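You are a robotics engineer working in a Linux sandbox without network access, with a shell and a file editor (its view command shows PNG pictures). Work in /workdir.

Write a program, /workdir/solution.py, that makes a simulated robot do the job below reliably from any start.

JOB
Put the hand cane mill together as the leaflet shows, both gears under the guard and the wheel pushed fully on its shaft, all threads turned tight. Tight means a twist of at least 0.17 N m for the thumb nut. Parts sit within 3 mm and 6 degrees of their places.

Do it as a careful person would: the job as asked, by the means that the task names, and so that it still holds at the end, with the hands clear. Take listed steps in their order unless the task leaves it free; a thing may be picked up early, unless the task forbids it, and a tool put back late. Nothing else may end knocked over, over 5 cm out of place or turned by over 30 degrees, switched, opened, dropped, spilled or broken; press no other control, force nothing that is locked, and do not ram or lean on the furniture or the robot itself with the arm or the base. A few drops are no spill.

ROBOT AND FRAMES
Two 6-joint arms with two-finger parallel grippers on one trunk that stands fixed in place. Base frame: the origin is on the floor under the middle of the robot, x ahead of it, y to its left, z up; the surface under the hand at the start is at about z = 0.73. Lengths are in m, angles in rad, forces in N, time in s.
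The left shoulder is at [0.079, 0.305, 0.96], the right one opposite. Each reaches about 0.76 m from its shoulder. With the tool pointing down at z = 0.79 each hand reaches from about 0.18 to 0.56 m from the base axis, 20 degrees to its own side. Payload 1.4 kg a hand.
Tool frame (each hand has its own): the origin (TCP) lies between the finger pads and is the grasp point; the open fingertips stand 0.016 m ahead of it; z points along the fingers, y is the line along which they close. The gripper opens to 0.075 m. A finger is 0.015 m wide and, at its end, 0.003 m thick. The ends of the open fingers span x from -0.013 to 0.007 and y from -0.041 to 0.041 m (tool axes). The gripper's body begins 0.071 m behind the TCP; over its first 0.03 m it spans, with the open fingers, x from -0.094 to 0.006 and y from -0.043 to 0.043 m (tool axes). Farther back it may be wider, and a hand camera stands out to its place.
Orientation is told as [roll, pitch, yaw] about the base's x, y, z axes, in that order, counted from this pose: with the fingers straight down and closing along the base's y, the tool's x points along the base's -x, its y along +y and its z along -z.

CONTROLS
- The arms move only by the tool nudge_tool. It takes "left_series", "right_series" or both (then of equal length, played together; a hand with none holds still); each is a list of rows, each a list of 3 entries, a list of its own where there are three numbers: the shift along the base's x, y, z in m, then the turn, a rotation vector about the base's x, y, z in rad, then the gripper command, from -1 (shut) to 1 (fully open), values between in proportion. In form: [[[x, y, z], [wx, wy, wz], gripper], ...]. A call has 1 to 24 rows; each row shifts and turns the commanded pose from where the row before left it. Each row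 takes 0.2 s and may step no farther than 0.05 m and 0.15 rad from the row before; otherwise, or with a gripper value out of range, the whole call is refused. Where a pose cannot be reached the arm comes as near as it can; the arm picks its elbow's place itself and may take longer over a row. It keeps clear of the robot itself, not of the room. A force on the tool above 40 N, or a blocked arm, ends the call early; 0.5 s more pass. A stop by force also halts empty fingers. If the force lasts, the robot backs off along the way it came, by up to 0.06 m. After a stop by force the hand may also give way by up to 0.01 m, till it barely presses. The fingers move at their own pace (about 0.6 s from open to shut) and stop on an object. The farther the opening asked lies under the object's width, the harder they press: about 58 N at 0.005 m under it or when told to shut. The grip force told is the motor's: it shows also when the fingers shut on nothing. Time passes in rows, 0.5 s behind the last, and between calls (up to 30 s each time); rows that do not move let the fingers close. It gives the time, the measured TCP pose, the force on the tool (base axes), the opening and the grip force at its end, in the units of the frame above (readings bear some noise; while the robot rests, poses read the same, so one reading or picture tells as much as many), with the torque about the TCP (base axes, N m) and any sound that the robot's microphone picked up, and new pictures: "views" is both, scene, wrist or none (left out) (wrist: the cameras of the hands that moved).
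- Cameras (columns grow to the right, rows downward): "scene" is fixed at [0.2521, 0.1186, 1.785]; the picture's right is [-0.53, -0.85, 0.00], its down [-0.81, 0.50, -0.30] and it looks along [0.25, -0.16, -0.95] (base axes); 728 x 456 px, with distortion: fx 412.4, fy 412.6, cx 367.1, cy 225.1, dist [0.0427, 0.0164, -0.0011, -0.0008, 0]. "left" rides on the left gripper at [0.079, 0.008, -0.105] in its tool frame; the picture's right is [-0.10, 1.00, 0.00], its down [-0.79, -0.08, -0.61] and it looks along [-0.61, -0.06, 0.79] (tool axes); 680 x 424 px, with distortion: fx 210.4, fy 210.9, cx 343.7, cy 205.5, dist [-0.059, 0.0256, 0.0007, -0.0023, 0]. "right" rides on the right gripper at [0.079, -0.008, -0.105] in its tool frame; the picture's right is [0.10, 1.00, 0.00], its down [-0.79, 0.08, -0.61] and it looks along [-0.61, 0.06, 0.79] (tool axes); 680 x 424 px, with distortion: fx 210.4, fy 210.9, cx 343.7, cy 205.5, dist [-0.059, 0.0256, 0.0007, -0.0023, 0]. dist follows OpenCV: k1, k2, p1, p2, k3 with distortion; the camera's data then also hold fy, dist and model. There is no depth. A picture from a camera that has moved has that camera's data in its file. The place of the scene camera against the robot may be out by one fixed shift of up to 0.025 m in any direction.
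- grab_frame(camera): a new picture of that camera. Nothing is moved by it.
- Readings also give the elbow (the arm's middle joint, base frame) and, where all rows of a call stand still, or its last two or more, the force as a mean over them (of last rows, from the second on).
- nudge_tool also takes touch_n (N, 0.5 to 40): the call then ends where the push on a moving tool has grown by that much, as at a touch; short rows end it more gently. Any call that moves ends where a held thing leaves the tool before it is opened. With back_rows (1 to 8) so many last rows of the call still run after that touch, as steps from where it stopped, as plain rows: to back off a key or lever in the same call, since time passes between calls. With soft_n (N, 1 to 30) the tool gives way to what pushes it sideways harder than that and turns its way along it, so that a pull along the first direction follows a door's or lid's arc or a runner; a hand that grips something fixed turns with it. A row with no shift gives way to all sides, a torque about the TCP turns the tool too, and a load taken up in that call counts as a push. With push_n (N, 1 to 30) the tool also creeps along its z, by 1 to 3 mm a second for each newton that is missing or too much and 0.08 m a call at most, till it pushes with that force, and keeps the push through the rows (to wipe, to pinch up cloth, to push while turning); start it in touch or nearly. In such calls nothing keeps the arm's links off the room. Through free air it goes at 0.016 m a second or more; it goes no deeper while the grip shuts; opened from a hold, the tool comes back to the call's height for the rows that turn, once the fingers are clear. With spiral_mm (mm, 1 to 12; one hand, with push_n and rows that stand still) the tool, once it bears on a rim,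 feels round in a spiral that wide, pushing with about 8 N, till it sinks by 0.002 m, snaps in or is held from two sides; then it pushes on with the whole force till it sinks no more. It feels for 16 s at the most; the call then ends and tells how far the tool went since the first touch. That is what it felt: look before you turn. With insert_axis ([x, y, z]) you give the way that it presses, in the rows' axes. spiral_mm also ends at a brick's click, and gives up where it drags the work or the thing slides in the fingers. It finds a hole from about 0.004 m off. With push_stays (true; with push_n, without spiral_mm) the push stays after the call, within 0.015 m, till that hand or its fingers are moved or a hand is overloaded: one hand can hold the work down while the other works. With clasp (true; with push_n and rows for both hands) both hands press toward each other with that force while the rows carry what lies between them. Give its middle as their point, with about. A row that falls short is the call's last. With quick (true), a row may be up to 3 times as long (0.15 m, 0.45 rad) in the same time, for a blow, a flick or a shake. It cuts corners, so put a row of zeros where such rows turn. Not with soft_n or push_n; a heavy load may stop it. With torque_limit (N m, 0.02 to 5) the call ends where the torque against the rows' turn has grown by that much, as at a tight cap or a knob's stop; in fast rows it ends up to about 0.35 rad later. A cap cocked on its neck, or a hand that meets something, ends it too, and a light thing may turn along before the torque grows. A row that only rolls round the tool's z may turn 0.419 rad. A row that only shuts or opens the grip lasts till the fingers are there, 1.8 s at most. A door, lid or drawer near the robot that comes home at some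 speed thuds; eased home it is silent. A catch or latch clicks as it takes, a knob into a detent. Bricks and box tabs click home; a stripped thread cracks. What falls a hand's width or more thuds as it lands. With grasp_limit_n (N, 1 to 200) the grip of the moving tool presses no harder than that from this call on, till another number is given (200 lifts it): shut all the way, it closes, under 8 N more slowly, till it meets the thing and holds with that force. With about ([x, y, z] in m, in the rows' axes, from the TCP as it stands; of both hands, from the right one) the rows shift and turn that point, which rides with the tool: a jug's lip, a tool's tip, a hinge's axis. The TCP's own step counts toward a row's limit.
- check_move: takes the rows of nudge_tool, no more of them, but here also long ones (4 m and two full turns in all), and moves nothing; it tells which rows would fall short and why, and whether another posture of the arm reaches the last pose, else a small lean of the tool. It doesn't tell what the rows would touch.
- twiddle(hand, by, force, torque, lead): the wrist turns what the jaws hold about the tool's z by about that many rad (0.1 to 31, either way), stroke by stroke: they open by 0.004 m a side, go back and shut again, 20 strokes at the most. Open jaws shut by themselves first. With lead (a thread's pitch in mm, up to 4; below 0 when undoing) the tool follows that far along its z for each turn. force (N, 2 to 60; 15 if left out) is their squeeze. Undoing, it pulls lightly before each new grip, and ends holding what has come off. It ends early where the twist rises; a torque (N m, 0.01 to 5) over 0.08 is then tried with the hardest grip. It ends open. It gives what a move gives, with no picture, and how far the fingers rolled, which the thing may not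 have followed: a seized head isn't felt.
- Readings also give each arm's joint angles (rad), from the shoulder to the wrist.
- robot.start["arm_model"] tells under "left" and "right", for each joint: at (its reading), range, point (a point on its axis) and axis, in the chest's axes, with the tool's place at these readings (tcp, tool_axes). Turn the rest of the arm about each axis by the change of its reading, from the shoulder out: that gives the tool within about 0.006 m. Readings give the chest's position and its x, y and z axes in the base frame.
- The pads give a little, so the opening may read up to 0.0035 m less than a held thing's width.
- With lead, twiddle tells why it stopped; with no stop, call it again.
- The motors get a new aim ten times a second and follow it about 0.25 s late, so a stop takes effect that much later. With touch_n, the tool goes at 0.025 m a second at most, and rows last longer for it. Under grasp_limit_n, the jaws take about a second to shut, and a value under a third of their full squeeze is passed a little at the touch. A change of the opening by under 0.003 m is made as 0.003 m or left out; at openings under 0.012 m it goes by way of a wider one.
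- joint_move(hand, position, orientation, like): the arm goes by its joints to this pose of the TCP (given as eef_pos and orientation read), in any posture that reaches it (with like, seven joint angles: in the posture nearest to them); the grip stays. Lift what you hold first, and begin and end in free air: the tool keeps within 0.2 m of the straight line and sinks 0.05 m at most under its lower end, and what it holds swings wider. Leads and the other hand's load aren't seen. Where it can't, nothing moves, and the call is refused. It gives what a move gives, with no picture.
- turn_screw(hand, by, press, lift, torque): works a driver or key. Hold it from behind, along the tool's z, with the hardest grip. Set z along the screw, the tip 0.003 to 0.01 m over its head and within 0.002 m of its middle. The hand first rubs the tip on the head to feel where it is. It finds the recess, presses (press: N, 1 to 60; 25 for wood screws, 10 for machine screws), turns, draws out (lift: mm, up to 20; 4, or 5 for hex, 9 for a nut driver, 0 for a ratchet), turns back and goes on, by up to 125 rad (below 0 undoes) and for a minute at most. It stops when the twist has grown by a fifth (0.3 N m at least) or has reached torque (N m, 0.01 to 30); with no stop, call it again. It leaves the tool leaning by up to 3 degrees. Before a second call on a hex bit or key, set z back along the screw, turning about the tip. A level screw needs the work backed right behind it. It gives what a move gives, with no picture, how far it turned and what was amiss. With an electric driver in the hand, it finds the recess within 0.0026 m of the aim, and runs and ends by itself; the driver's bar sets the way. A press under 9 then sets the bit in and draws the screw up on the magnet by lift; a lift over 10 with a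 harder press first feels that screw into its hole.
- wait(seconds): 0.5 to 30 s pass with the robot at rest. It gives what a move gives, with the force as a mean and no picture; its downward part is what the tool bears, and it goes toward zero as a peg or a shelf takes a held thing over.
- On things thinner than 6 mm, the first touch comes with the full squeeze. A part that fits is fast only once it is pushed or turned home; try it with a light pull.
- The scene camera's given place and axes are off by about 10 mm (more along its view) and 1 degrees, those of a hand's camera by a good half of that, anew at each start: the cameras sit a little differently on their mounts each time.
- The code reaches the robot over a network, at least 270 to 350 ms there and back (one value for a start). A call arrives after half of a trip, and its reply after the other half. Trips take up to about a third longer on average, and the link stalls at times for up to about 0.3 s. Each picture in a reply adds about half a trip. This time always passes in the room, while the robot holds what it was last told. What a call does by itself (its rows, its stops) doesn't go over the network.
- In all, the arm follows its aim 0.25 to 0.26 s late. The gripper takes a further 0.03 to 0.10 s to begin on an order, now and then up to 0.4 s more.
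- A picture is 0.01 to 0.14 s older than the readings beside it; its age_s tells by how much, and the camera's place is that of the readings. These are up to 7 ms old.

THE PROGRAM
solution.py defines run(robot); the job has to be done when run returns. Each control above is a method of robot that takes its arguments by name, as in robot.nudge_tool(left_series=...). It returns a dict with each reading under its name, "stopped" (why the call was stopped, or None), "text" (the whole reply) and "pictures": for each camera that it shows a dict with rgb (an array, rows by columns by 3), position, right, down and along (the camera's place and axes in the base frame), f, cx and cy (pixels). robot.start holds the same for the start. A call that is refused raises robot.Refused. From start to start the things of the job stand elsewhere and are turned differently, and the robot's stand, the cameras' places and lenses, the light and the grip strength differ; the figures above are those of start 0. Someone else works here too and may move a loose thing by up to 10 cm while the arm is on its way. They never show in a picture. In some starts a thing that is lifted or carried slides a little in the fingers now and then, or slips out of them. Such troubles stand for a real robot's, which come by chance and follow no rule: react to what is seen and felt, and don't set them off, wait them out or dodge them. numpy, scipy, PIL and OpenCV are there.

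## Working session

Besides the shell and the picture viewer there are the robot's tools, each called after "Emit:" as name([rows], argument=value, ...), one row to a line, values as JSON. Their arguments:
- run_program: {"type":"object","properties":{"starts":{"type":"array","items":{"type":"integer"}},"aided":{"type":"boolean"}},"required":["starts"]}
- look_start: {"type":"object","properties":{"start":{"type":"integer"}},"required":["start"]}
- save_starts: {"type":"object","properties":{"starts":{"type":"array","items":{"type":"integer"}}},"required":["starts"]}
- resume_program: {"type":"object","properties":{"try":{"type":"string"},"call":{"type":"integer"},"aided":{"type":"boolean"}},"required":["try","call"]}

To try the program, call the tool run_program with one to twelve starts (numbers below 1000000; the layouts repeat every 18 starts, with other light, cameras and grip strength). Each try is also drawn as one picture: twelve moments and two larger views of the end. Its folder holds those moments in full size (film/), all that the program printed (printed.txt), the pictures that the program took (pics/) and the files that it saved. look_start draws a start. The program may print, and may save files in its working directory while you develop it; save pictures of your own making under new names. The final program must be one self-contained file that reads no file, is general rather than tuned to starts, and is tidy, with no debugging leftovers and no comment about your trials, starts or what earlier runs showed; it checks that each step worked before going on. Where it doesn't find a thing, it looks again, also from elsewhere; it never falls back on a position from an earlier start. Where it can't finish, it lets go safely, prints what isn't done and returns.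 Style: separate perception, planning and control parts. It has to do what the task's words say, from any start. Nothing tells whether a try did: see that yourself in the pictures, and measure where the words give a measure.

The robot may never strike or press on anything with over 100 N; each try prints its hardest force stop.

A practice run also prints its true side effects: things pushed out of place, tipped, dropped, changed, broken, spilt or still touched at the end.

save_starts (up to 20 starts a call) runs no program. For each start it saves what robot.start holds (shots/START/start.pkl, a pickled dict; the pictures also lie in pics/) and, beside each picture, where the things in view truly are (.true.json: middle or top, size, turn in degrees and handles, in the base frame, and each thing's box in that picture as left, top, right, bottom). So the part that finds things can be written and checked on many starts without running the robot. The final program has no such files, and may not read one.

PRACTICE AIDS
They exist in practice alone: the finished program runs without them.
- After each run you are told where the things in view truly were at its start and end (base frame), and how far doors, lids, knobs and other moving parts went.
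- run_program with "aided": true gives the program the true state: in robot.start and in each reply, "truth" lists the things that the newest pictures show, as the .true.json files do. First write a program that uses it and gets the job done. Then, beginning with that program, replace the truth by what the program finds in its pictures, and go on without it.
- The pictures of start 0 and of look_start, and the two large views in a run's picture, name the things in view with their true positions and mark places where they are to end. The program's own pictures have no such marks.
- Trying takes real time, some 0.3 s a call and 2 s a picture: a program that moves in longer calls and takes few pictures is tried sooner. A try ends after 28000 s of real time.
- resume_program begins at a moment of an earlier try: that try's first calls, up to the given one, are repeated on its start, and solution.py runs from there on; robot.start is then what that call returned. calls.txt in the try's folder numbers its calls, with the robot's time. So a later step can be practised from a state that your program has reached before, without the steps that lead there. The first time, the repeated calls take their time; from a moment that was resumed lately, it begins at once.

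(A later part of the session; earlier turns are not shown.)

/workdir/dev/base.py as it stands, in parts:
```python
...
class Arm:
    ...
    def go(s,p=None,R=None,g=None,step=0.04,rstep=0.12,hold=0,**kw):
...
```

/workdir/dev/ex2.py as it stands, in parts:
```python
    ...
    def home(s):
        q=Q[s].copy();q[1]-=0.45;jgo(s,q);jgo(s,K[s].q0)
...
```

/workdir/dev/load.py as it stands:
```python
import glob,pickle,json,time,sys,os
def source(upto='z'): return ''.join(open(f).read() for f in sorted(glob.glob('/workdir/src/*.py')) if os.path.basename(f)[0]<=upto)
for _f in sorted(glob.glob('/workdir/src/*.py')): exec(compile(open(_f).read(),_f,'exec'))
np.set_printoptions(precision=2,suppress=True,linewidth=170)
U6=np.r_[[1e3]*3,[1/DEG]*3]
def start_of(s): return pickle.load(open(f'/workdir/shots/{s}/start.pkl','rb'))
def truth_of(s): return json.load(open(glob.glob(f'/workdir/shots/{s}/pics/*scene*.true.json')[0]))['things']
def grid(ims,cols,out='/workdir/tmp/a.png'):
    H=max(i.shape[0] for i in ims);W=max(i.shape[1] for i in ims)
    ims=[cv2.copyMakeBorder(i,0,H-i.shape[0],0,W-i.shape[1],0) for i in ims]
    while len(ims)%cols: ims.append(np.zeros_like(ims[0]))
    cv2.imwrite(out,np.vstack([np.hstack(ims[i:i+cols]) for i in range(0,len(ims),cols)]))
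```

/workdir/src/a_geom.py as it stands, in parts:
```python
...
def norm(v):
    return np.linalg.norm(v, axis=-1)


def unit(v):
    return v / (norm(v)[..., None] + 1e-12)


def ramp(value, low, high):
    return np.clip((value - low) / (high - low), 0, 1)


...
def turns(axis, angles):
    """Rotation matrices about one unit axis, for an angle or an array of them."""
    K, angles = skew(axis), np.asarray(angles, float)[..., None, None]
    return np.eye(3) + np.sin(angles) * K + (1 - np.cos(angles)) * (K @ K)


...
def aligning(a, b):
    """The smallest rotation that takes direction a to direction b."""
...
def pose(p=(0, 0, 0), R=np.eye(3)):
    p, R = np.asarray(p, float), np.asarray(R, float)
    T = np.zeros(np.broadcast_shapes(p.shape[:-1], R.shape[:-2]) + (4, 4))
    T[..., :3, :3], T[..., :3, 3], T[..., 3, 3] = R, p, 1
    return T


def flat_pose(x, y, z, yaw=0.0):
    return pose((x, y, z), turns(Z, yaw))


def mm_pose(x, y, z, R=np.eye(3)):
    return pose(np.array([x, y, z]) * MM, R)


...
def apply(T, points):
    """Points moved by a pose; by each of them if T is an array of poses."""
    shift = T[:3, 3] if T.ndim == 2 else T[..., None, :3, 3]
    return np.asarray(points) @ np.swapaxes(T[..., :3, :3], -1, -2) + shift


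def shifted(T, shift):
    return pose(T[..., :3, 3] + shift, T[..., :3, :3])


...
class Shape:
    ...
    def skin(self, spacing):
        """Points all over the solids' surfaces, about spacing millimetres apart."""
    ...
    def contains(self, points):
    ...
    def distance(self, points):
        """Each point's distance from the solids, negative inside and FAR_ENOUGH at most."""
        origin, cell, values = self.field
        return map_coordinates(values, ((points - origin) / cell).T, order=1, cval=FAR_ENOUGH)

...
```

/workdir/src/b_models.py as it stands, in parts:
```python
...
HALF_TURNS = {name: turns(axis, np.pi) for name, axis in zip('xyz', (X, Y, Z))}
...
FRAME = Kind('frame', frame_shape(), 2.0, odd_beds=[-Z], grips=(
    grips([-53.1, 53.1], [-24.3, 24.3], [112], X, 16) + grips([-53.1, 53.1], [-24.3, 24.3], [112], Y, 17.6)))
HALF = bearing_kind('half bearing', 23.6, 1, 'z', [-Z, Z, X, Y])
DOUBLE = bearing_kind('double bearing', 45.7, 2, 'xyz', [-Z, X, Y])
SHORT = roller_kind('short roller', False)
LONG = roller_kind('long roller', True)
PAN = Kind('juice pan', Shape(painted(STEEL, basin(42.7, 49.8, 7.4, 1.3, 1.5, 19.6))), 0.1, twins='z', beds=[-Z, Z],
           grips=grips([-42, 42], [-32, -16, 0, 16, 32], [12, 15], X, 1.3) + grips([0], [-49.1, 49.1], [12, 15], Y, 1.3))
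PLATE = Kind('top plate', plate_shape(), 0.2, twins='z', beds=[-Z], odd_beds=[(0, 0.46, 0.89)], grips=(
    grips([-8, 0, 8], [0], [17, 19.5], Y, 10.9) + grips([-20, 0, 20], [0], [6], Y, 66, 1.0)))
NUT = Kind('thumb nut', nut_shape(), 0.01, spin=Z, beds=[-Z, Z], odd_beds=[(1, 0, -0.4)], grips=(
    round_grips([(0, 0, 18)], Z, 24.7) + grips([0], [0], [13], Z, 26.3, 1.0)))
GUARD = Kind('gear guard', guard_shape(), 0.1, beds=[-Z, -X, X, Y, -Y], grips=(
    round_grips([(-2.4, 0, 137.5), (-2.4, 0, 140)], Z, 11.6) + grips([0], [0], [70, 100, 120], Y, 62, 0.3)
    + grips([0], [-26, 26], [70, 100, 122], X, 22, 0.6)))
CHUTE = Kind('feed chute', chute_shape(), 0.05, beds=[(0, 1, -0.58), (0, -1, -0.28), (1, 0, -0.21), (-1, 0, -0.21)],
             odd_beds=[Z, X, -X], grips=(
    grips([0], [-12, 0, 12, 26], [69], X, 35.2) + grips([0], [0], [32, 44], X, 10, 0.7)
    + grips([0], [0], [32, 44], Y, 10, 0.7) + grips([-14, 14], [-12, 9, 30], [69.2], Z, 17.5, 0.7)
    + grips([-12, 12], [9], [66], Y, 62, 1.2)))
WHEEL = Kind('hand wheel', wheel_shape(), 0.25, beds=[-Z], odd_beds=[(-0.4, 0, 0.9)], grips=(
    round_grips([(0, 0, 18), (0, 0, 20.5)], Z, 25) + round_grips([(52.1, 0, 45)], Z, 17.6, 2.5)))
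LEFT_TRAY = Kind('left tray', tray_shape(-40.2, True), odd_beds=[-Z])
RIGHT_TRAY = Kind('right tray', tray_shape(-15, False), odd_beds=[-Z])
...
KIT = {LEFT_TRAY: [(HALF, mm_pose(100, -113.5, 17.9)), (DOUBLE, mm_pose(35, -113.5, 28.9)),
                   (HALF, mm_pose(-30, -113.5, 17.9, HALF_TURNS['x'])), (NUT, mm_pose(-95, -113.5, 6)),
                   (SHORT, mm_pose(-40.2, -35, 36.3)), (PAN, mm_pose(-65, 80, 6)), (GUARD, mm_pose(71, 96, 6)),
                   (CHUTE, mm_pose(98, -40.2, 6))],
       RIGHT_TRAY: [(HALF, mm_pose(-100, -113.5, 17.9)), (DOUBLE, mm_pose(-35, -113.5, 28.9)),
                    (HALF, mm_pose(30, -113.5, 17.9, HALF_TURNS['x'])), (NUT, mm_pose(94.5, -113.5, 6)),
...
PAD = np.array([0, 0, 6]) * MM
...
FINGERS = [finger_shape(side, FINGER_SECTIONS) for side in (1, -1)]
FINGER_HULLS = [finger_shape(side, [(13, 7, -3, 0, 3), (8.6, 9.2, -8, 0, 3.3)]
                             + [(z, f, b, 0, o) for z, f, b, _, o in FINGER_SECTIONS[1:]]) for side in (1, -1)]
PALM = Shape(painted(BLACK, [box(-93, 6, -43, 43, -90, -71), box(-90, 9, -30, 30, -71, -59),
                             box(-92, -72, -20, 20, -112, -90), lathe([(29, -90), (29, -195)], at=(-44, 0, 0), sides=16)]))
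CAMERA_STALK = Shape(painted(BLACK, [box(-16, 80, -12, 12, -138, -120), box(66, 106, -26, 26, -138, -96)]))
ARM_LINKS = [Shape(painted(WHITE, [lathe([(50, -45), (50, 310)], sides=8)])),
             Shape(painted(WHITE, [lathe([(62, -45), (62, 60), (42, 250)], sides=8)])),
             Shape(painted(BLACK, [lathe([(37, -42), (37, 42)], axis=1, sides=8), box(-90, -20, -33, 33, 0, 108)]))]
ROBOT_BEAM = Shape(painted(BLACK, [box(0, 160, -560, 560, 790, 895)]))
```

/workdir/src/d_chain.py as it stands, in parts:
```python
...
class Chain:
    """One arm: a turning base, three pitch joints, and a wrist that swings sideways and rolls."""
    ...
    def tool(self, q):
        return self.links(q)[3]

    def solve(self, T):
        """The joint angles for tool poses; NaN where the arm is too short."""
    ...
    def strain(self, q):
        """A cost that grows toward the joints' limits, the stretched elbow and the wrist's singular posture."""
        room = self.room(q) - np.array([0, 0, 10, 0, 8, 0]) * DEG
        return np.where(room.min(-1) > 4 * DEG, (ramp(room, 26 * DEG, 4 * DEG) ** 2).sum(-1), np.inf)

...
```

```bash
cd /workdir; cat > src/g_planner.py <<'E'


# ======================================================================================
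# Planning: free space, grasps, regrasps and paths
# ======================================================================================
def hand_solids(tool, opening, fingers=FINGERS):
    return [(shape, tool @ pose(Y * side * opening / 2)) for shape, side in zip(fingers, (1, -1))] + [(PALM, tool)]


def hand_points(openings, fine):
    """Points on the hand, in the tool's frame, for each opening."""
    half = np.asarray(openings, float)[..., None, None] / 2 * Y
    rigid = np.vstack([PALM.skin(8 if fine else 18), CAMERA_STALK.skin(12 if fine else 22)])
    fingers = [shape.skin(5 if fine else 11) + side * half for shape, side in zip(FINGER_HULLS, (1, -1))]
    return np.concatenate(fingers + [np.broadcast_to(rigid, half.shape[:-2] + rigid.shape)], axis=-2)


class Space:
    """The solids that the robot keeps clear of, over the table and short of what stands behind the trays."""

    def __init__(self, solids, back=np.inf, floor=TABLE):
        self.solids, self.back, self.floor = list(solids), back, floor
        corners = [apply(T, shape.vertices) for shape, T in self.solids]
        self.boxes = [(v.min(0) - FAR_ENOUGH, v.max(0) + FAR_ENOUGH) for v in corners]

    def plus(self, solids):
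        return Space(self.solids + list(solids), self.back, self.floor)

    def gap(self, points):
        """The least clearance of each set of points; points has the shape (sets, points, 3)."""
        gap = np.full(len(points), FAR_ENOUGH)
        if not len(points):
            return gap
        low, high = points.min(1), points.max(1)
        gap = np.minimum(gap, np.minimum(low[:, 2] - self.floor, self.back - high[:, 0]))
        for (shape, T), (a, b) in zip(self.solids, self.boxes):
            sets = np.flatnonzero((low < b).all(1) & (high > a).all(1) & (gap > -2 * MM))
            near = points[sets]
            i, j = np.nonzero(((near > a) & (near < b)).all(2))
            if len(i):
                np.minimum.at(gap, sets[i], shape.distance(apply(inv(T), near[i, j])))
        return gap

    def hand_gap(self, tools, openings, fine=True):
        openings = np.broadcast_to(openings, len(tools))
        return np.concatenate([np.zeros(0)] + [
            self.gap(apply(tools[i:i + 200], hand_points(openings[i:i + 200], fine))) for i in range(0, len(tools), 200)])

    def arm_gap(self, chain, q):
        links = chain.links(q)
        return self.gap(np.concatenate([apply(links[k], ARM_LINKS[k].skin(28)) for k in (1, 2)], axis=1))


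class Grasps:
    """All the ways in which the hand can hold one kind of thing: tool poses in its frame, with widths and costs."""
    PLAY = 7 * MM
    known = {}

    @classmethod
    def of(cls, kind):
        if kind not in cls.known:
            cls.known[kind] = cls(kind)
        return cls.known[kind]

    def __init__(self, kind):
        around = turns(Y, np.arange(0, 360, 6) * DEG)
        around = np.concatenate([around, HALF_TURNS['z'] @ around])
        R = np.concatenate([aligning(Y, grip.axis) @ around for grip in kind.grips])
        centres, _, widths, costs = (np.repeat(np.array(v), len(around), axis=0) for v in zip(*kind.grips))
        poses = pose(centres - R @ PAD, R)
        space = Space([(kind.shape, SAME)], floor=-np.inf)
        keep = np.flatnonzero(space.hand_gap(poses, widths + self.PLAY, fine=False) > 0.8 * MM)
        self.poses, self.widths = poses[keep], widths[keep]
        pad = np.array(list(itertools.product(np.linspace(-7, 6, 6), [0], np.linspace(-10, 12, 9)))) * MM
        depth = np.maximum(self.widths / 2 - 1.2 * MM, 0)[:, None, None] * Y
        touch = np.min([kind.shape.contains(apply(self.poses, pad + side * depth).reshape(-1, 3))
                        .reshape(len(keep), -1).mean(1) for side in (1, -1)], axis=0)
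        lever = norm(np.cross(centres[keep] - kind.shape.middle, R[keep, :, 1]))
        self.costs = costs[keep] + ramp(touch, 0.6, 0.0) ** 2 + min(kind.mass, 0.5) * lever / 0.012


def line(T, shift, spacing=0.016):
    """Poses along a straight way that starts shift away from T and ends at T."""
    return shifted(T, np.linspace(1, 0, int(np.ceil(norm(shift) / spacing)) + 1)[:, None] * shift)


def clearance_cost(gap):
    return np.where(gap > 0.8 * MM, 3 * ramp(gap, 7 * MM, 0) ** 2 + 0.3 * ramp(gap, 15 * MM, 0), np.inf)


def posture_costs(chain, ways, grasps):
    """Strain of the arm on each way of a thing (ways, poses, 4, 4) with each grasp; inf where it cannot follow."""
    tools = ways[:, [0, -1], None] @ grasps
    q = chain.solve(tools)
    cost = chain.strain(q).max(1) + 0.3 * ramp(tools[:, 1, :, 2, 2], -0.9, 0.0)
    return np.where(abs(q[:, 0] - q[:, 1]).max(-1) < 1.2, cost, np.inf)


def way_costs(chain, space, way, grasps, widths, leave=None):
    """Cost of the hand's clearance along one way of a thing, and on leaving it where the way ends."""
    openings = widths + Grasps.PLAY
    gap = space.hand_gap(way[-1] @ grasps, openings, fine=False)
    checks = [(space, T) for T in way[::-1]] + ([] if leave is None else [(leave[0], T) for T in leave[1]])
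    for k, (room, T) in enumerate(checks):
        left = np.flatnonzero(gap > 0.8 * MM)
        tools = T @ grasps[left]
        found = room.hand_gap(tools, openings[left], fine=k < len(way))
        gap[left] = np.minimum(gap[left], found if k < len(way) else np.where(found > 0.5 * MM, 1, -1))
        if k in (0, len(way) - 1):
            gap[left] = np.minimum(gap[left], room.arm_gap(chain, chain.solve(tools)) - 6 * MM)
    return clearance_cost(gap)


Leg = namedtuple('Leg', 'arm grasp width way final')


class Router:
    """Finds how to bring a thing from where it lies to a goal, by way of regrasps on the table if need be."""
    LEG_COST = 3.0

    def __init__(self, arms, space, kind, start, goals, spots):
        self.arms, self.space, self.kind, self.grasps = arms, space, kind, Grasps.of(kind)
        self.start, self.goals, self.spots = start[None], goals, spots

    def route(self, shun=lambda arm, grasps: 0.0):
        """The legs of the cheapest route, or None; shun gives added costs for the first grasp."""
        first = np.array([self._table(arm, self.start)[0] + shun(arm, self.grasps.poses) for arm in self.arms])
        if not np.isfinite(first).any():
            return None
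        last = np.array([self._table(arm, self.goals) for arm in self.arms])
        self.first, self.last = first[:, None], last
        self.stages = [(self.start, self.first), (self.goals, self.last)]
        self.checked = [np.zeros(c.shape, bool) for _, c in self.stages]
        best, cost = self._search(self._direct)
        if cost > 2 * self.LEG_COST:
            self._add_stopovers()
            other, other_cost = self._search(self._by_stopovers)
            if other_cost < cost:
                best = other
        return best

    def _table(self, arm, ways):
        cost = np.concatenate([posture_costs(arm.chain, ways[i:i + 20], self.grasps.poses) for i in range(0, len(ways), 20)])
        return (cost + self.grasps.costs / 2).astype(np.float32)

    def _add_stopovers(self):
        ways, tables = [], []
        lift = np.r_[0, 0, 0.035]
        for bed in self.kind.beds:
            rests = np.array([flat_pose(x, y, TABLE, a * DEG) @ bed for x, y in self.spots for a in range(0, 360, 30)])
            if not len(rests):
                continue
            level = clearance_cost(Space([], floor=0).hand_gap(bed @ self.grasps.poses, self.grasps.widths, False))
            usable = np.flatnonzero(np.isfinite(level))
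            ways += [line(T, lift) for T in rests]
            table = np.full((len(self.arms), len(rests), len(level)), np.inf, np.float32)
            for a, arm in enumerate(self.arms):
                table[a][:, usable] = (posture_costs(arm.chain, np.array(ways[-len(rests):]), self.grasps.poses[usable])
                                       + (level + self.grasps.costs / 2)[usable])
            tables.append(table)
        if ways:
            self.stages.append((np.array(ways), np.concatenate(tables, axis=1)))
            self.checked.append(np.zeros(self.stages[-1][1].shape, bool))

    def _direct(self):
        total = self.first[:, 0] + self.last.min(1)
        return total.min(), [((0, 0), (1, None))]

    def _by_stopovers(self):
        if len(self.stages) < 3:
            return np.inf, []
        table = self.stages[2][1]
        holding, trail, best = self.first[:, 0], [], (np.inf, [])
        for depth in (1, 2, 3):
            arrive = (holding[:, None] + table).transpose(1, 0, 2).reshape(table.shape[1], -1)
            regrasp = (arrive.min(1) + self.LEG_COST)[None, :, None] + table
            holding = regrasp.min(1)
            trail.append((arrive.argmin(1), regrasp.argmin(1).ravel()))
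            total = (holding + self.last.min(1)).ravel()
            if total.min() < best[0]:
                held, stops = total.argmin(), [(1, None)]
                for came_with, taken_from in trail[::-1]:
                    stops.append((2, taken_from[held]))
                    held = came_with[taken_from[held]]
                stops = [(0, 0)] + stops[::-1]
                best = total.min(), list(zip(stops, stops[1:]))
            if best[0] < (depth + 2) * self.LEG_COST:
                break
        return best

    def _search(self, cheapest):
        """Checks the cheapest route for collisions, batch by batch, until it has passed all checks."""
        for _ in range(150):
            cost, hops = cheapest()
            if not np.isfinite(cost):
                break
            legs = [self._check_hop(*hop) for hop in hops]
            if all(legs):
                return legs, cost
        return None, np.inf

    def _check_hop(self, origin, target):
        """The best leg between two stops if it is known to be free; otherwise checks some more of them."""
        (s, i), (t, j) = origin, target
        targets = self.stages[t][1] if j is None else self.stages[t][1][:, j:j + 1]
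        total = self.stages[s][1][:, i:i + 1] + targets
        a, k, g = np.unravel_index(total.argmin(), total.shape)
        j = k if j is None else j
        if self.checked[s][a, i, g] and self.checked[t][a, j, g]:
            return Leg(self.arms[a], self.grasps.poses[g], self.grasps.widths[g], self.stages[t][0][j], t == 1)
        order = np.argsort(total[a, k])[:40]
        for stage, index in ((s, i), (t, j)):
            ways, costs = self.stages[stage]
            batch = order[np.isfinite(self.stages[s][1][a, i, order] + self.stages[t][1][a, j, order])
                          & ~self.checked[stage][a, index, order]]
            way = ways[index]
            leave = (self.space.plus([(self.kind.shape, way[-1])]), line(way[-1], 0.03 * unit(way[-2] - way[-1])[:3, 3] * 0
                     + 0.03 * unit(way[-2, :3, 3] - way[-1, :3, 3]))[:-1])
            costs[a, index, batch] += way_costs(self.arms[a].chain, self.space, way, self.grasps.poses[batch],
                                                self.grasps.widths[batch], leave)
            self.checked[stage][a, index, batch] = True
        return None


def posture_line(q0, q1, spacing=0.035):
    return q0 + np.linspace(0, 1, int(abs(q1 - q0).max() / spacing) + 2)[:, None] * (q1 - q0)


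def find_path(chain, space, start, goal, opening, load, rng, margin=14 * MM):
    """Postures from start to goal that keep the arm and its load (points in the tool's frame) clear, or None."""
    points = np.vstack([hand_points(opening, False), load])

    def gaps(q):
        return np.minimum(space.gap(apply(chain.tool(q), points)), space.arm_gap(chain, q))

    ends = np.array([start, goal])
    allowance = gaps(ends) - 2.5 * MM
    marks = apply(chain.tool(ends), [(0, 0, 0), (0, 0, -0.12)])

    def free(a, b):
        q = posture_line(a, b)
        away = norm(apply(chain.tool(q), [(0, 0, 0), (0, 0, -0.12)])[:, None] - marks).min(2)
        need = np.minimum((allowance + 0.25 * np.maximum(away - 6 * MM, 0)).min(1), margin)
        return all((gaps(q[k::3]) >= need[k::3]).all() for k in (1, 2, 0))

    if free(start, goal):
        return [start, goal]
    raise_arm = np.array([0, -1.0, 0.35, 0.65, 0, 0])
    trees = [[[start]], [[goal]]]
    for attempt in range(260):
        side = attempt % 2
        level = min(attempt / 40, 1.0)
        branch = trees[side][0 if attempt < 30 else rng.integers(len(trees[side]))]
        via = (branch[-1] + (ends[1 - side] - branch[-1]) * rng.choice([0, 0.15, 0.3, 0.5])
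               + raise_arm * rng.uniform(0.06, 0.25 + 0.5 * level) + rng.standard_normal(6) * 0.35 * level ** 2)
        via = np.clip(via, chain.low + 5 * DEG, chain.high - 5 * DEG)
        if not free(branch[-1], via):
            continue
        trees[side].append(branch + [via])
        for other in sorted(trees[1 - side], key=lambda b: len(b) + norm(b[-1] - via))[:4]:
            if free(via, other[-1]):
                path = branch + [via] + other[::-1]
                return path[::-1] if side else path
    return None
E
python - <<'E'
import re
s=open('/workdir/src/g_planner.py').read()
s=s.replace('''            leave = (self.space.plus([(self.kind.shape, way[-1])]), line(way[-1], 0.03 * unit(way[-2] - way[-1])[:3, 3] * 0
                     + 0.03 * unit(way[-2, :3, 3] - way[-1, :3, 3]))[:-1])
''','''            leave = (self.space.plus([(self.kind.shape, way[-1])]),
                     line(way[-1], 0.03 * unit(way[-2, :3, 3] - way[-1, :3, 3]))[:-1])
''')
open('/workdir/src/g_planner.py','w').write(s)
E
cat >> src/b_models.py <<'E'

# The leaflet: each part's seat in the frame. The part enters along lead, and meets the seat's mouth depth before it is home.
Seat = namedtuple('Seat', 'kind pose lead depth')
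UP_SIDE_DOWN = HALF_TURNS['x']
LEAFLET = [Seat(PAN, mm_pose(0, 0, 15.9), [(0, 0, 150)], 122),
           Seat(HALF, mm_pose(53.1, 0, 53.9), [(0, 0, 112)], 95.1),
           Seat(HALF, mm_pose(-53.1, 0, 53.9), [(0, 0, 112)], 95.1),
           Seat(SHORT, mm_pose(0, 0, 65.5), [(0, 0, 105)], 22),
           Seat(DOUBLE, mm_pose(53.1, 0, 88.8), [(0, 0, 88)], 71.2),
           Seat(DOUBLE, mm_pose(-53.1, 0, 88.8), [(0, 0, 88)], 71.2),
           Seat(LONG, mm_pose(0, 0, 111.5), [(0, 0, 60)], 22),
           Seat(HALF, mm_pose(53.1, 0, 123.7, UP_SIDE_DOWN), [(0, 0, 42)], 25.3),
           Seat(HALF, mm_pose(-53.1, 0, 123.7, UP_SIDE_DOWN), [(0, 0, 42)], 25.3),
           Seat(PLATE, mm_pose(0, 0, 137.2), [(0, 0, 38)], 21.8),
           Seat(NUT, mm_pose(53.1, 24, 145), [(0, 0, 30)], 14),
           Seat(NUT, mm_pose(-53.1, -24, 145), [(0, 0, 30)], 14),
           Seat(CHUTE, mm_pose(0, -71.1, 15.9), [(0, -22, 34), (0, 0, 24)], 18.1),
           Seat(GUARD, mm_pose(-77.8, 0, 15.9), [(-34, 0, 22), (0, 0, 19)], 13.5),
           Seat(WHEEL, mm_pose(68, 0, 111.5, turns(Y, 90 * DEG)), [(42, 0, 0)], 27)]


def entry(seat, frame, rest):
    """The poses through which a part comes to its resting pose in the frame, from the free air on."""
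    corners = [frame[:3, :3] @ np.array(v) * MM for v in seat.lead] + [np.zeros(3)]
    return np.concatenate([line(shifted(rest, b), a - b)[:-1] for a, b in zip(corners, corners[1:])] + [rest[None]])
E
cat > tmp/site.py <<'E'
exec(open('dev/load.py').read())
st=start_of(3);A=namedtuple('A','side chain')
arms=[A(s,Chain(st['arm_model'][s],pose(st['chest position'],np.array(st['chest axes']).T))) for s in('left','right')]
for k in(HALF,DOUBLE,SHORT,LONG,PAN,PLATE,NUT,GUARD,CHUTE,WHEEL):
    t=time.time();g=Grasps.of(k);print(k.name,len(g.costs),round(time.time()-t,1),np.percentile(g.costs,[0,10,50]))
# hand clearance at each seat, regardless of the arm
F=flat_pose(0.33,0,TABLE);sol=[(FRAME.shape,F)];res=[]
for seat in LEAFLET:
    g=Grasps.of(seat.kind);rest=F@seat.pose;way=entry(seat,F,rest);sp=Space(sol);t=time.time()
    op=g.widths+g.PLAY;gap=sp.hand_gap(rest@g.poses,op,False)
    if seat.kind.spin is not None and seat.kind is not NUT: gap[abs(g.poses[:,2,1])>0.6]=-1
    for T in way[::-1]:
        l=np.flatnonzero(gap>-.001);gap[l]=np.minimum(gap[l],sp.hand_gap(T@g.poses[l],op[l]))
    o=np.argsort(-gap+g.costs*.003)[:60:10];print(seat.kind.name,seat.pose[:3,3]*1e3,'n>1mm',(gap>.001).sum(),'n>4mm',(gap>.004).sum(),round(time.time()-t,1))
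    for i in o[:3]: T=seat.pose@g.poses[i];print('    gap %.1f cost %.2f'%(gap[i]*1e3,g.costs[i]),'tcp',T[:3,3]*1e3,'y',T[:3,1],'z',T[:3,2],'x',T[:3,0])
    sol.append((seat.kind.shape,rest))
E
time python tmp/site.py
```

```text
half bearing 1680 0.3 [0.   0.07 0.41]
double bearing 2640 0.5 [0.   0.17 0.67]
short roller 4464 1.0 [0.09 0.09 0.88]
long roller 3977 0.8 [0.36 0.36 0.65]
juice pan 1184 0.4 [0.02 0.02 0.14]
top plate 556 0.1 [0.1  0.17 1.2 ]
thumb nut 1560 0.2 [0.07 0.09 0.13]
gear guard 1741 0.4 [0.31 0.54 1.  ]
feed chute 1494 0.2 [0.13 0.13 0.94]
hand wheel 1671 0.8 [0.18 0.35 0.47]
juice pan [ 0.   0.  15.9] n>1mm 0 n>4mm 0 0.2
    gap -1.9 cost 0.28 tcp [42.   36.85 34.43] y [1. 0. 0.] z [ 0.   -0.81 -0.59] x [-0.    0.59 -0.81]
    gap -3.7 cost 0.04 tcp [ 4.85 49.1  34.43] y [0. 1. 0.] z [-0.81  0.   -0.59] x [-0.59  0.    0.81]
    gap -4.2 cost 0.02 tcp [ 1.85 49.1  33.61] y [-0. -1.  0.] z [-0.31  0.   -0.95] x [ 0.95 -0.   -0.31]
half bearing [53.1  0.  53.9] n>1mm 73 n>4mm 54 0.6
    gap 6.8 cost 0.00 tcp [53.1  -4.46 57.91] y [1. 0. 0.] z [-0.    0.74 -0.67] x [-0.    0.67  0.74]
    gap 6.8 cost 0.39 tcp [53.1  12.53 58.75] y [-1. -0.  0.] z [ 0.   -0.59 -0.81] x [ 0.   -0.81  0.59]
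    gap 6.8 cost 0.45 tcp [ 53.1 -14.2  63.7] y [1. 0. 0.] z [-0.    0.87 -0.5 ] x [-0.    0.5   0.87]
half bearing [-53.1   0.   53.9] n>1mm 72 n>4mm 54 0.6
    gap 6.8 cost 0.00 tcp [-53.1   -4.46  57.91] y [1. 0. 0.] z [-0.    0.74 -0.67] x [-0.    0.67  0.74]
    gap 6.8 cost 0.39 tcp [-53.1  -13.01  58.36] y [1. 0. 0.] z [-0.    0.67 -0.74] x [-0.    0.74  0.67]
    gap 6.8 cost 0.45 tcp [-53.1  14.2  63.7] y [-1. -0.  0.] z [ 0.   -0.87 -0.5 ] x [ 0.   -0.5   0.87]
short roller [ 0.   0.  65.5] n>1mm 42 n>4mm 14 1.0
    gap 8.4 cost 0.09 tcp [-4.56  2.74 70.25] y [ 0.   -0.87  0.5 ] z [-0.41 -0.46 -0.79] x [ 0.91 -0.2  -0.35]
    gap 4.1 cost 0.09 tcp [-5.15  2.85 70.44] y [ 0.   -0.87  0.5 ] z [-0.31 -0.48 -0.82] x [ 0.95 -0.15 -0.27]
    gap 1.8 cost 0.09 tcp [-8.25 -2.93 70.58] y [0.   0.87 0.5 ] z [ 0.21  0.49 -0.85] x [-0.98  0.1  -0.18]
double bearing [53.1  0.  88.8] n>1mm 286 n>4mm 160 1.7
    gap 6.8 cost 0.35 tcp [ 53.1    5.87 107.9 ] y [-1. -0.  0.] z [ 0.   -0.98 -0.21] x [ 0.   -0.21  0.98]
    gap 6.8 cost 0.38 tcp [ 53.1    5.48 109.09] y [1. 0. 0.] z [ 0.   -0.91 -0.41] x [-0.    0.41 -0.91]
    gap 6.8 cost 0.49 tcp [ 53.1    4.46 110.66] y [-1. -0.  0.] z [ 0.   -0.74 -0.67] x [ 0.   -0.67  0.74]
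double bearing [-53.1   0.   88.8] n>1mm 215 n>4mm 158 1.5
    gap 6.8 cost 0.35 tcp [-53.1    5.71 108.5 ] y [-1. -0.  0.] z [ 0.   -0.95 -0.31] x [ 0.   -0.31  0.95]
    gap 6.8 cost 0.38 tcp [-53.1    5.87 107.9 ] y [1. 0. 0.] z [ 0.   -0.98 -0.21] x [-0.    0.21 -0.98]
    gap 6.8 cost 0.49 tcp [-53.1   -4.85 110.18] y [-1. -0.  0.] z [-0.    0.81 -0.59] x [ 0.   -0.59 -0.81]
long roller [  0.    0.  111.5] n>1mm 339 n>4mm 279 1.9
    gap 22.6 cost 0.36 tcp [  1.85  -0.   117.21] y [-0. -1.  0.] z [-0.31  0.   -0.95] x [ 0.95 -0.   -0.31]
    gap 17.7 cost 0.57 tcp [  5.15   0.   117.21] y [0. 1. 0.] z [ 0.31 -0.   -0.95] x [-0.95  0.   -0.31]
    gap 16.7 cost 0.65 tcp [ -4.   -0.  116.7] y [-0. -1.  0.] z [-0.5   0.   -0.87] x [ 0.87 -0.   -0.5 ]
half bearing [ 53.1   0.  123.7] n>1mm 0 n>4mm 0 0.2
    gap -1.7 cost 0.00 tcp [ 53.1   0.  129.7] y [ 1. -0.  0.] z [ 0. -0. -1.] x [ 0.  1. -0.]
    gap -1.7 cost 0.00 tcp [ 53.1  -5.2 126.7] y [ 1. -0.  0.] z [ 0.    0.87 -0.5 ] x [0.   0.5  0.87]
    gap -1.7 cost 0.00 tcp [ 53.1   -5.97 124.33] y [-1.  0. -0.] z [ 0.    0.99 -0.1 ] x [-0.   -0.1  -0.99]
half bearing [-53.1   0.  123.7] n>1mm 0 n>4mm 0 0.2
    gap -1.7 cost 0.00 tcp [-53.1   -3.53 128.55] y [ 1. -0.  0.] z [ 0.    0.59 -0.81] x [0.   0.81 0.59]
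    gap -1.7 cost 0.00 tcp [-53.1    4.85 127.23] y [ 1. -0.  0.] z [-0.   -0.81 -0.59] x [ 0.    0.59 -0.81]
    gap -1.7 cost 0.00 tcp [-53.1    1.85 129.41] y [ 1. -0.  0.] z [-0.   -0.31 -0.95] x [ 0.    0.95 -0.31]
top plate [  0.    0.  137.2] n>1mm 327 n>4mm 292 0.9
    gap 21.2 cost 1.31 tcp [ -0.63   0.   149.17] y [-0. -1.  0.] z [ 0.1  -0.   -0.99] x [ 0.99 -0.    0.1 ]
    gap 20.2 cost 1.28 tcp [  2.44  -0.   148.68] y [-0. -1.  0.] z [-0.41  0.   -0.91] x [ 0.91 -0.   -0.41]
    gap 16.6 cost 0.26 tcp [ -8.    0.  162.7] y [0. 1. 0.] z [ 0. -0. -1.] x [-1.  0. -0.]
thumb nut [ 53.1  24.  145. ] n>1mm 682 n>4mm 633 1.6
    gap 11.2 cost 0.07 tcp [ 53.54  24.44 168.97] y [ 0.71 -0.71  0.  ] z [-0.07 -0.07 -0.99] x [ 0.7  0.7 -0.1]
    gap 11.0 cost 0.07 tcp [ 53.1  24.  169. ] y [-0.87 -0.5   0.  ] z [-0.  0. -1.] x [ 0.5  -0.87 -0.  ]
    gap 11.0 cost 0.07 tcp [ 53.1  24.  169. ] y [-0. -1.  0.] z [-0.  0. -1.] x [ 1. -0. -0.]
thumb nut [-53.1 -24.  145. ] n>1mm 669 n>4mm 622 1.7
    gap 11.1 cost 0.07 tcp [-53.54 -24.44 168.97] y [-0.71  0.71  0.  ] z [ 0.07  0.07 -0.99] x [-0.7 -0.7 -0.1]
    gap 11.0 cost 0.07 tcp [-53.1 -24.  169. ] y [ 0.87 -0.5   0.  ] z [-0. -0. -1.] x [ 0.5   0.87 -0.  ]
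    gap 11.0 cost 0.07 tcp [-53.1 -24.  169. ] y [0.26 0.97 0.  ] z [ 0. -0. -1.] x [-0.97  0.26 -0.  ]
feed chute [  0.  -71.1  15.9] n>1mm 304 n>4mm 284 1.5
    gap 24.0 cost 0.13 tcp [  0.  -74.1  90.1] y [1. 0. 0.] z [-0.    0.5  -0.87] x [-0.    0.87  0.5 ]
    gap 24.0 cost 0.13 tcp [  0.  -76.3  87.9] y [-1. -0.  0.] z [-0.    0.87 -0.5 ] x [ 0.   -0.5  -0.87]
    gap 24.0 cost 0.15 tcp [  0.   -83.73  90.87] y [1. 0. 0.] z [-0.    0.1  -0.99] x [-0.    0.99  0.1 ]
gear guard [-77.8   0.   15.9] n>1mm 746 n>4mm 631 3.8
    gap 9.6 cost 0.31 tcp [-82.26   0.    89.91] y [0. 1. 0.] z [ 0.74 -0.   -0.67] x [-0.67  0.   -0.74]
    gap 10.6 cost 0.93 tcp [-84.51   1.15 159.91] y [-0.26 -0.97  0.  ] z [ 0.72 -0.19 -0.67] x [ 0.65 -0.17  0.74]
    gap 10.5 cost 1.00 tcp [-84.66   0.   159.91] y [0. 1. 0.] z [ 0.74 -0.   -0.67] x [-0.67  0.   -0.74]
hand wheel [ 68.    0.  111.5] n>1mm 886 n>4mm 847 2.7
    gap 24.0 cost 3.06 tcp [117.85   3.41  60.31] y [-0.   -0.26  0.97] z [-0.81 -0.57 -0.15] x [ 0.59 -0.78 -0.21]
    gap 24.0 cost 3.08 tcp [114.85   5.51  60.88] y [ 0.    0.26 -0.97] z [-0.31 -0.92 -0.25] x [-0.95  0.3   0.08]
    gap 23.7 cost 3.06 tcp [118.2   -2.9   60.18] y [ 0.   -0.26 -0.97] z [-0.87  0.48 -0.13] x [ 0.5   0.84 -0.22]
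real	0m25.743s
user	0m35.311s
sys	0m1.277s
```

```bash
cd /workdir; python - <<'E'
s=open('src/b_models.py').read()
s=s[:s.index("# The leaflet: each part's seat")]
s+='''# The leaflet: each part's seat in the frame. A part comes in by way of lead, meets the seat's mouth depth before it is
# home, and is let go at one of the offsets in release (the first is best), as the fingers do not fit everywhere.
Seat = namedtuple('Seat', 'kind pose lead depth release', defaults=[[(0, 0, 0)]])
UP_SIDE_DOWN = HALF_TURNS['x']
SLIDES = [(0, 0, 0), (0, 0, 6), (0, 0, 12), (0, 0, 18)]
LEAFLET = [Seat(PAN, mm_pose(0, 0, 15.9), [(0, 105, 24), (0, 92, 9), (0, 45, 8)], 0, [(0, 22, 5), (0, 34, 5)]),
           Seat(HALF, mm_pose(53.1, 0, 53.9), [(0, 0, 112)], 95.1, SLIDES),
           Seat(HALF, mm_pose(-53.1, 0, 53.9), [(0, 0, 112)], 95.1, SLIDES),
           Seat(SHORT, mm_pose(0, 0, 65.5), [(0, 0, 105)], 22),
           Seat(DOUBLE, mm_pose(53.1, 0, 88.8), [(0, 0, 88)], 71.2, SLIDES[:2]),
           Seat(DOUBLE, mm_pose(-53.1, 0, 88.8), [(0, 0, 88)], 71.2, SLIDES[:2]),
           Seat(LONG, mm_pose(0, 0, 111.5), [(0, 0, 60)], 22),
           Seat(HALF, mm_pose(53.1, 0, 123.7, UP_SIDE_DOWN), [(0, 0, 42)], 25.3, [(0, 0, 12), (0, 0, 15)]),
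           Seat(HALF, mm_pose(-53.1, 0, 123.7, UP_SIDE_DOWN), [(0, 0, 42)], 25.3, [(0, 0, 12), (0, 0, 15)]),
           Seat(PLATE, mm_pose(0, 0, 137.2), [(0, 0, 38)], 21.8),
           Seat(NUT, mm_pose(53.1, 24, 145), [(0, 0, 30)], 14),
           Seat(NUT, mm_pose(-53.1, -24, 145), [(0, 0, 30)], 14),
           Seat(CHUTE, mm_pose(0, -71.1, 15.9), [(0, -22, 32), (0, 0, 24)], 18.1),
           Seat(GUARD, mm_pose(-77.8, 0, 15.9), [(-34, 0, 22), (0, 0, 19)], 13.5),
           Seat(WHEEL, mm_pose(68, 0, 111.5, turns(Y, 90 * DEG)), [(42, 0, 0)], 27)]
'''
open('src/b_models.py','w').write(s)
s=open('src/g_planner.py').read()
s=s.replace('''def clearance_cost(gap):''','''def entry(seat, rest, release):
    """The poses, in the frame's axes, through which a part comes from the free air to where it is let go."""
    corners = np.array(seat.lead + [release], float) * MM
    return np.concatenate([line(shifted(rest, b), a - b)[:-1] for a, b in zip(corners, corners[1:])]
                          + [shifted(rest, corners[-1])[None]])


def clearance_cost(gap):''')
s=s.replace('''Leg = namedtuple('Leg', 'arm grasp width way final')
''','''Goal = namedtuple('Goal', 'way cost rest release')
Leg = namedtuple('Leg', 'arm grasp width way goal')


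def seat_goals(seat, frame, rests):
    return [Goal(frame @ entry(seat, rest, release), 0.5 * k, rest, np.array(release) * MM)
            for rest in rests for k, release in enumerate(seat.release)]
''')
s=s.replace('''        self.start, self.goals, self.spots = start[None], goals, spots
''','''        self.start, self.goals, self.spots = [start], goals, spots
''')
s=s.replace('''        last = np.array([self._table(arm, self.goals) for arm in self.arms])
        self.first, self.last = first[:, None], last
        self.stages = [(self.start, self.first), (self.goals, self.last)]
''','''        ways = [goal.way for goal in self.goals]
        self.first = first[:, None]
        self.last = np.array([self._table(arm, ways) + [[goal.cost] for goal in self.goals] for arm in self.arms])
        self.stages = [(self.start, self.first), (ways, self.last)]
''')
s=s.replace('''        cost = np.concatenate([posture_costs(arm.chain, ways[i:i + 20], self.grasps.poses) for i in range(0, len(ways), 20)])
        return (cost + self.grasps.costs / 2).astype(np.float32)
''','''        return posture_costs(arm.chain, ways, self.grasps.poses) + self.grasps.costs / 2
''')
s=s.replace('''    """Strain of the arm on each way of a thing (ways, poses, 4, 4) with each grasp; inf where it cannot follow."""
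    tools = ways[:, [0, -1], None] @ grasps
    q = chain.solve(tools)
    cost = chain.strain(q).max(1) + 0.3 * ramp(tools[:, 1, :, 2, 2], -0.9, 0.0)
    return np.where(abs(q[:, 0] - q[:, 1]).max(-1) < 1.2, cost, np.inf)
''','''    """Strain of the arm on each way of a thing with each grasp; inf where it cannot follow."""
    costs = np.full((len(ways), len(grasps)), np.inf)
    for cost, way in zip(costs, ways):
        downward = -grasps[:, :3, 2] @ way[-1, 2, :3]
        left = np.flatnonzero(downward > -0.15)
        q = chain.solve(way[-1] @ grasps[left])
        strain = chain.strain(q)
        left, q, strain = (v[np.isfinite(strain)] for v in (left, q, strain))
        far = chain.solve(way[0] @ grasps[left])
        cost[left] = np.where(abs(far - q).max(-1) < 1.2, np.maximum(strain, chain.strain(far)), np.inf)
        cost += 0.3 * ramp(downward, 0.9, 0.0)
    return costs
''')
s=s.replace("posture_costs(arm.chain, np.array(ways[-len(rests):]), self","posture_costs(arm.chain, ways[-len(rests):], self")
s=s.replace("self.stages.append((np.array(ways), np","self.stages.append((ways, np")
s=s.replace("self.stages[t][0][j], t == 1)","self.stages[t][0][j],\n                       self.goals[j] if t == 1 else None)")
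s=s.replace("        best, cost = self._search(self._direct)","        best, self.cost = self._search(self._direct)").replace("if cost > 2 * self.LEG_COST:","if self.cost > 2 * self.LEG_COST:").replace("""            if other_cost < cost:
                best = other""","""            if other_cost < self.cost:
                best, self.cost = other, other_cost""")
open('src/g_planner.py','w').write(s)
E
cat >> dev/load.py <<'E'
KINDS={'cane mill frame':FRAME,'juice pan':PAN,'half bearing':HALF,'double bearing':DOUBLE,'short roller':SHORT,'long roller':LONG,'gear guard':GUARD,'mill top plate':PLATE,'hand wheel':WHEEL,'feed chute':CHUTE,'thumb nut':NUT}
def layout(s):
    T=truth_of(s);g=lambda n:[t for t in T if t['name']==n]
    out=[]
    for tray,n,k,dy in((LEFT_TRAY,'juice pan',PAN,0),(RIGHT_TRAY,'mill top plate',PLATE,0)):
        t=g(n)[0];P=flat_pose(*t['centre'][:2],TABLE+.006,t['yaw']*DEG)@inv([p for kk,p in KIT[tray] if kk is k][0]);out.append([tray,P]);out+=[[kk,P@p] for kk,p in KIT[tray]]
    t=g('feed chute')[0]
    if t['tilt']>10: [o for o in out if o[0] is CHUTE][0][1]=flat_pose(*t['centre'][:2],t['foot_top_z'][0],t['yaw']*DEG)@CHUTE.beds[2]
    hs=[o for o in out if o[0] is HALF][1:]
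    for t in g('half bearing'):
        if t['tilt']<10 and min(norm(o[1][:2,3]-t['centre'][:2]) for o in hs)>.01: out[1][1]=flat_pose(*t['centre'],t['yaw']*DEG)
    t=g('cane mill frame')[0]
    return out,flat_pose(*t['centre'][:2],TABLE,t['yaw']*DEG)
E
cat > tmp/site.py <<'E'
exec(open('dev/load.py').read())
st=start_of(3);A=namedtuple('A','side chain')
arms=[A(s,Chain(st['arm_model'][s],pose(st['chest position'],np.array(st['chest axes']).T))) for s in('left','right')]
def study(s,x,y,yaw,spots=(),only=None,verbose=False):
    parts,_=layout(s);F=flat_pose(x,y,TABLE,yaw*DEG);fixed=[(FRAME.shape,F),(ROBOT_BEAM,SAME)];out=[]
    for seat in LEAFLET:
        k=seat.kind;c=[p for p in parts if p[0] is k and (k is not HALF or p[1][2,2]*seat.pose[2,2]>0)]
        c.sort(key=lambda p:p[1][1,3]*seat.pose[0,3]);p=c[0];parts=[o for o in parts if o is not p]
        if only is None or k in only:
            tw=k.twins if k is not WHEEL else pose(R=turns(Z,np.arange(6)*60*DEG+.4))
            t=time.time();r=Router(arms,Space(fixed+[(a.shape,b) for a,b in parts],0.79),k,line(p[1],Z*0.04),seat_goals(seat,F,seat.pose@tw),spots);legs=r.route()
            out.append('%s%s%.1f'%(k.name.split()[0][:3],''.join(l.arm.side[0].upper() for l in legs) if legs else '-',getattr(r,'cost',np.inf)))
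            if verbose and legs:
                for l in legs: T=l.way[-1]@l.grasp;print('  ',k.name,l.arm.side,'w',l.width,'g',l.grasp[:3,3]*1e3,l.grasp[:3,2],'end z',T[:3,2],'q',l.arm.chain.solve(T)/DEG,l.goal and l.goal.release,round(time.time()-t,1))
        fixed.append((k.shape,F@seat.pose))
    print(s,x,y,yaw,' '.join(out),flush=True)
if __name__=='__main__':
  for yaw in eval(sys.argv[1]): study(16,0.34,0,yaw)
E
(time python tmp/site.py "(-105,-90,-75,-60)") & python tmp/site.py "(-45,-30,0,90)"; wait
```

```text
16 0.34 0 -45 jui-inf hal-inf halL3.0 sho-inf douR0.8 douL0.9 lonR0.4 halR1.4 halL1.9 topR1.1 thuR0.3 thuL0.3 feeL3.3 gea-inf hanR0.8
16 0.34 0 -105 jui-inf hal-inf halL3.5 sho-inf douR0.8 douL0.8 lonR0.4 halR1.4 halL1.9 topR0.4 thuR0.3 thuL0.3 fee-inf geaL2.4 hanR4.8
16 0.34 0 -30 jui-inf hal-inf halL2.1 sho-inf douR0.8 douL0.8 lonR0.6 halR1.4 halL1.9 topR0.5 thuR0.3 thuL0.3 fee-inf gea-inf hanR4.2
16 0.34 0 -90 jui-inf hal-inf halL4.5 sho-inf douR0.8 douL0.8 lonR0.4 halR1.4 halL1.9 topR0.4 thuR0.3 thuL0.3 fee-inf geaL2.9 hanR1.1
16 0.34 0 0 jui-inf halR5.5 halL2.1 sho-inf douR0.8 douL0.8 lonR0.9 halR1.4 halL1.9 topR0.4 thuR0.4 thuL0.3 fee-inf gea-inf han-inf
16 0.34 0 -75 jui-inf hal-inf halL4.8 sho-inf douR0.8 douL0.8 lonR0.4 halR1.4 halL1.9 topR0.4 thuR0.3 thuL0.3 fee-inf gea-inf hanR0.8
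16 0.34 0 90 jui-inf hal-inf halL3.3 sho-inf douR0.8 douL0.8 lonR0.9 halR1.4 halL1.9 topR0.4 thuR0.3 thuL0.4 fee-inf gea-inf han-inf
16 0.34 0 -60 jui-inf hal-inf halL4.7 sho-inf douR0.8 douL0.8 lonR0.4 halR1.4 halL1.9 topR0.4 thuR0.3 thuL0.3 fee-inf gea-inf hanR0.8
real	0m40.730s
user	0m39.719s
sys	0m0.395s
```

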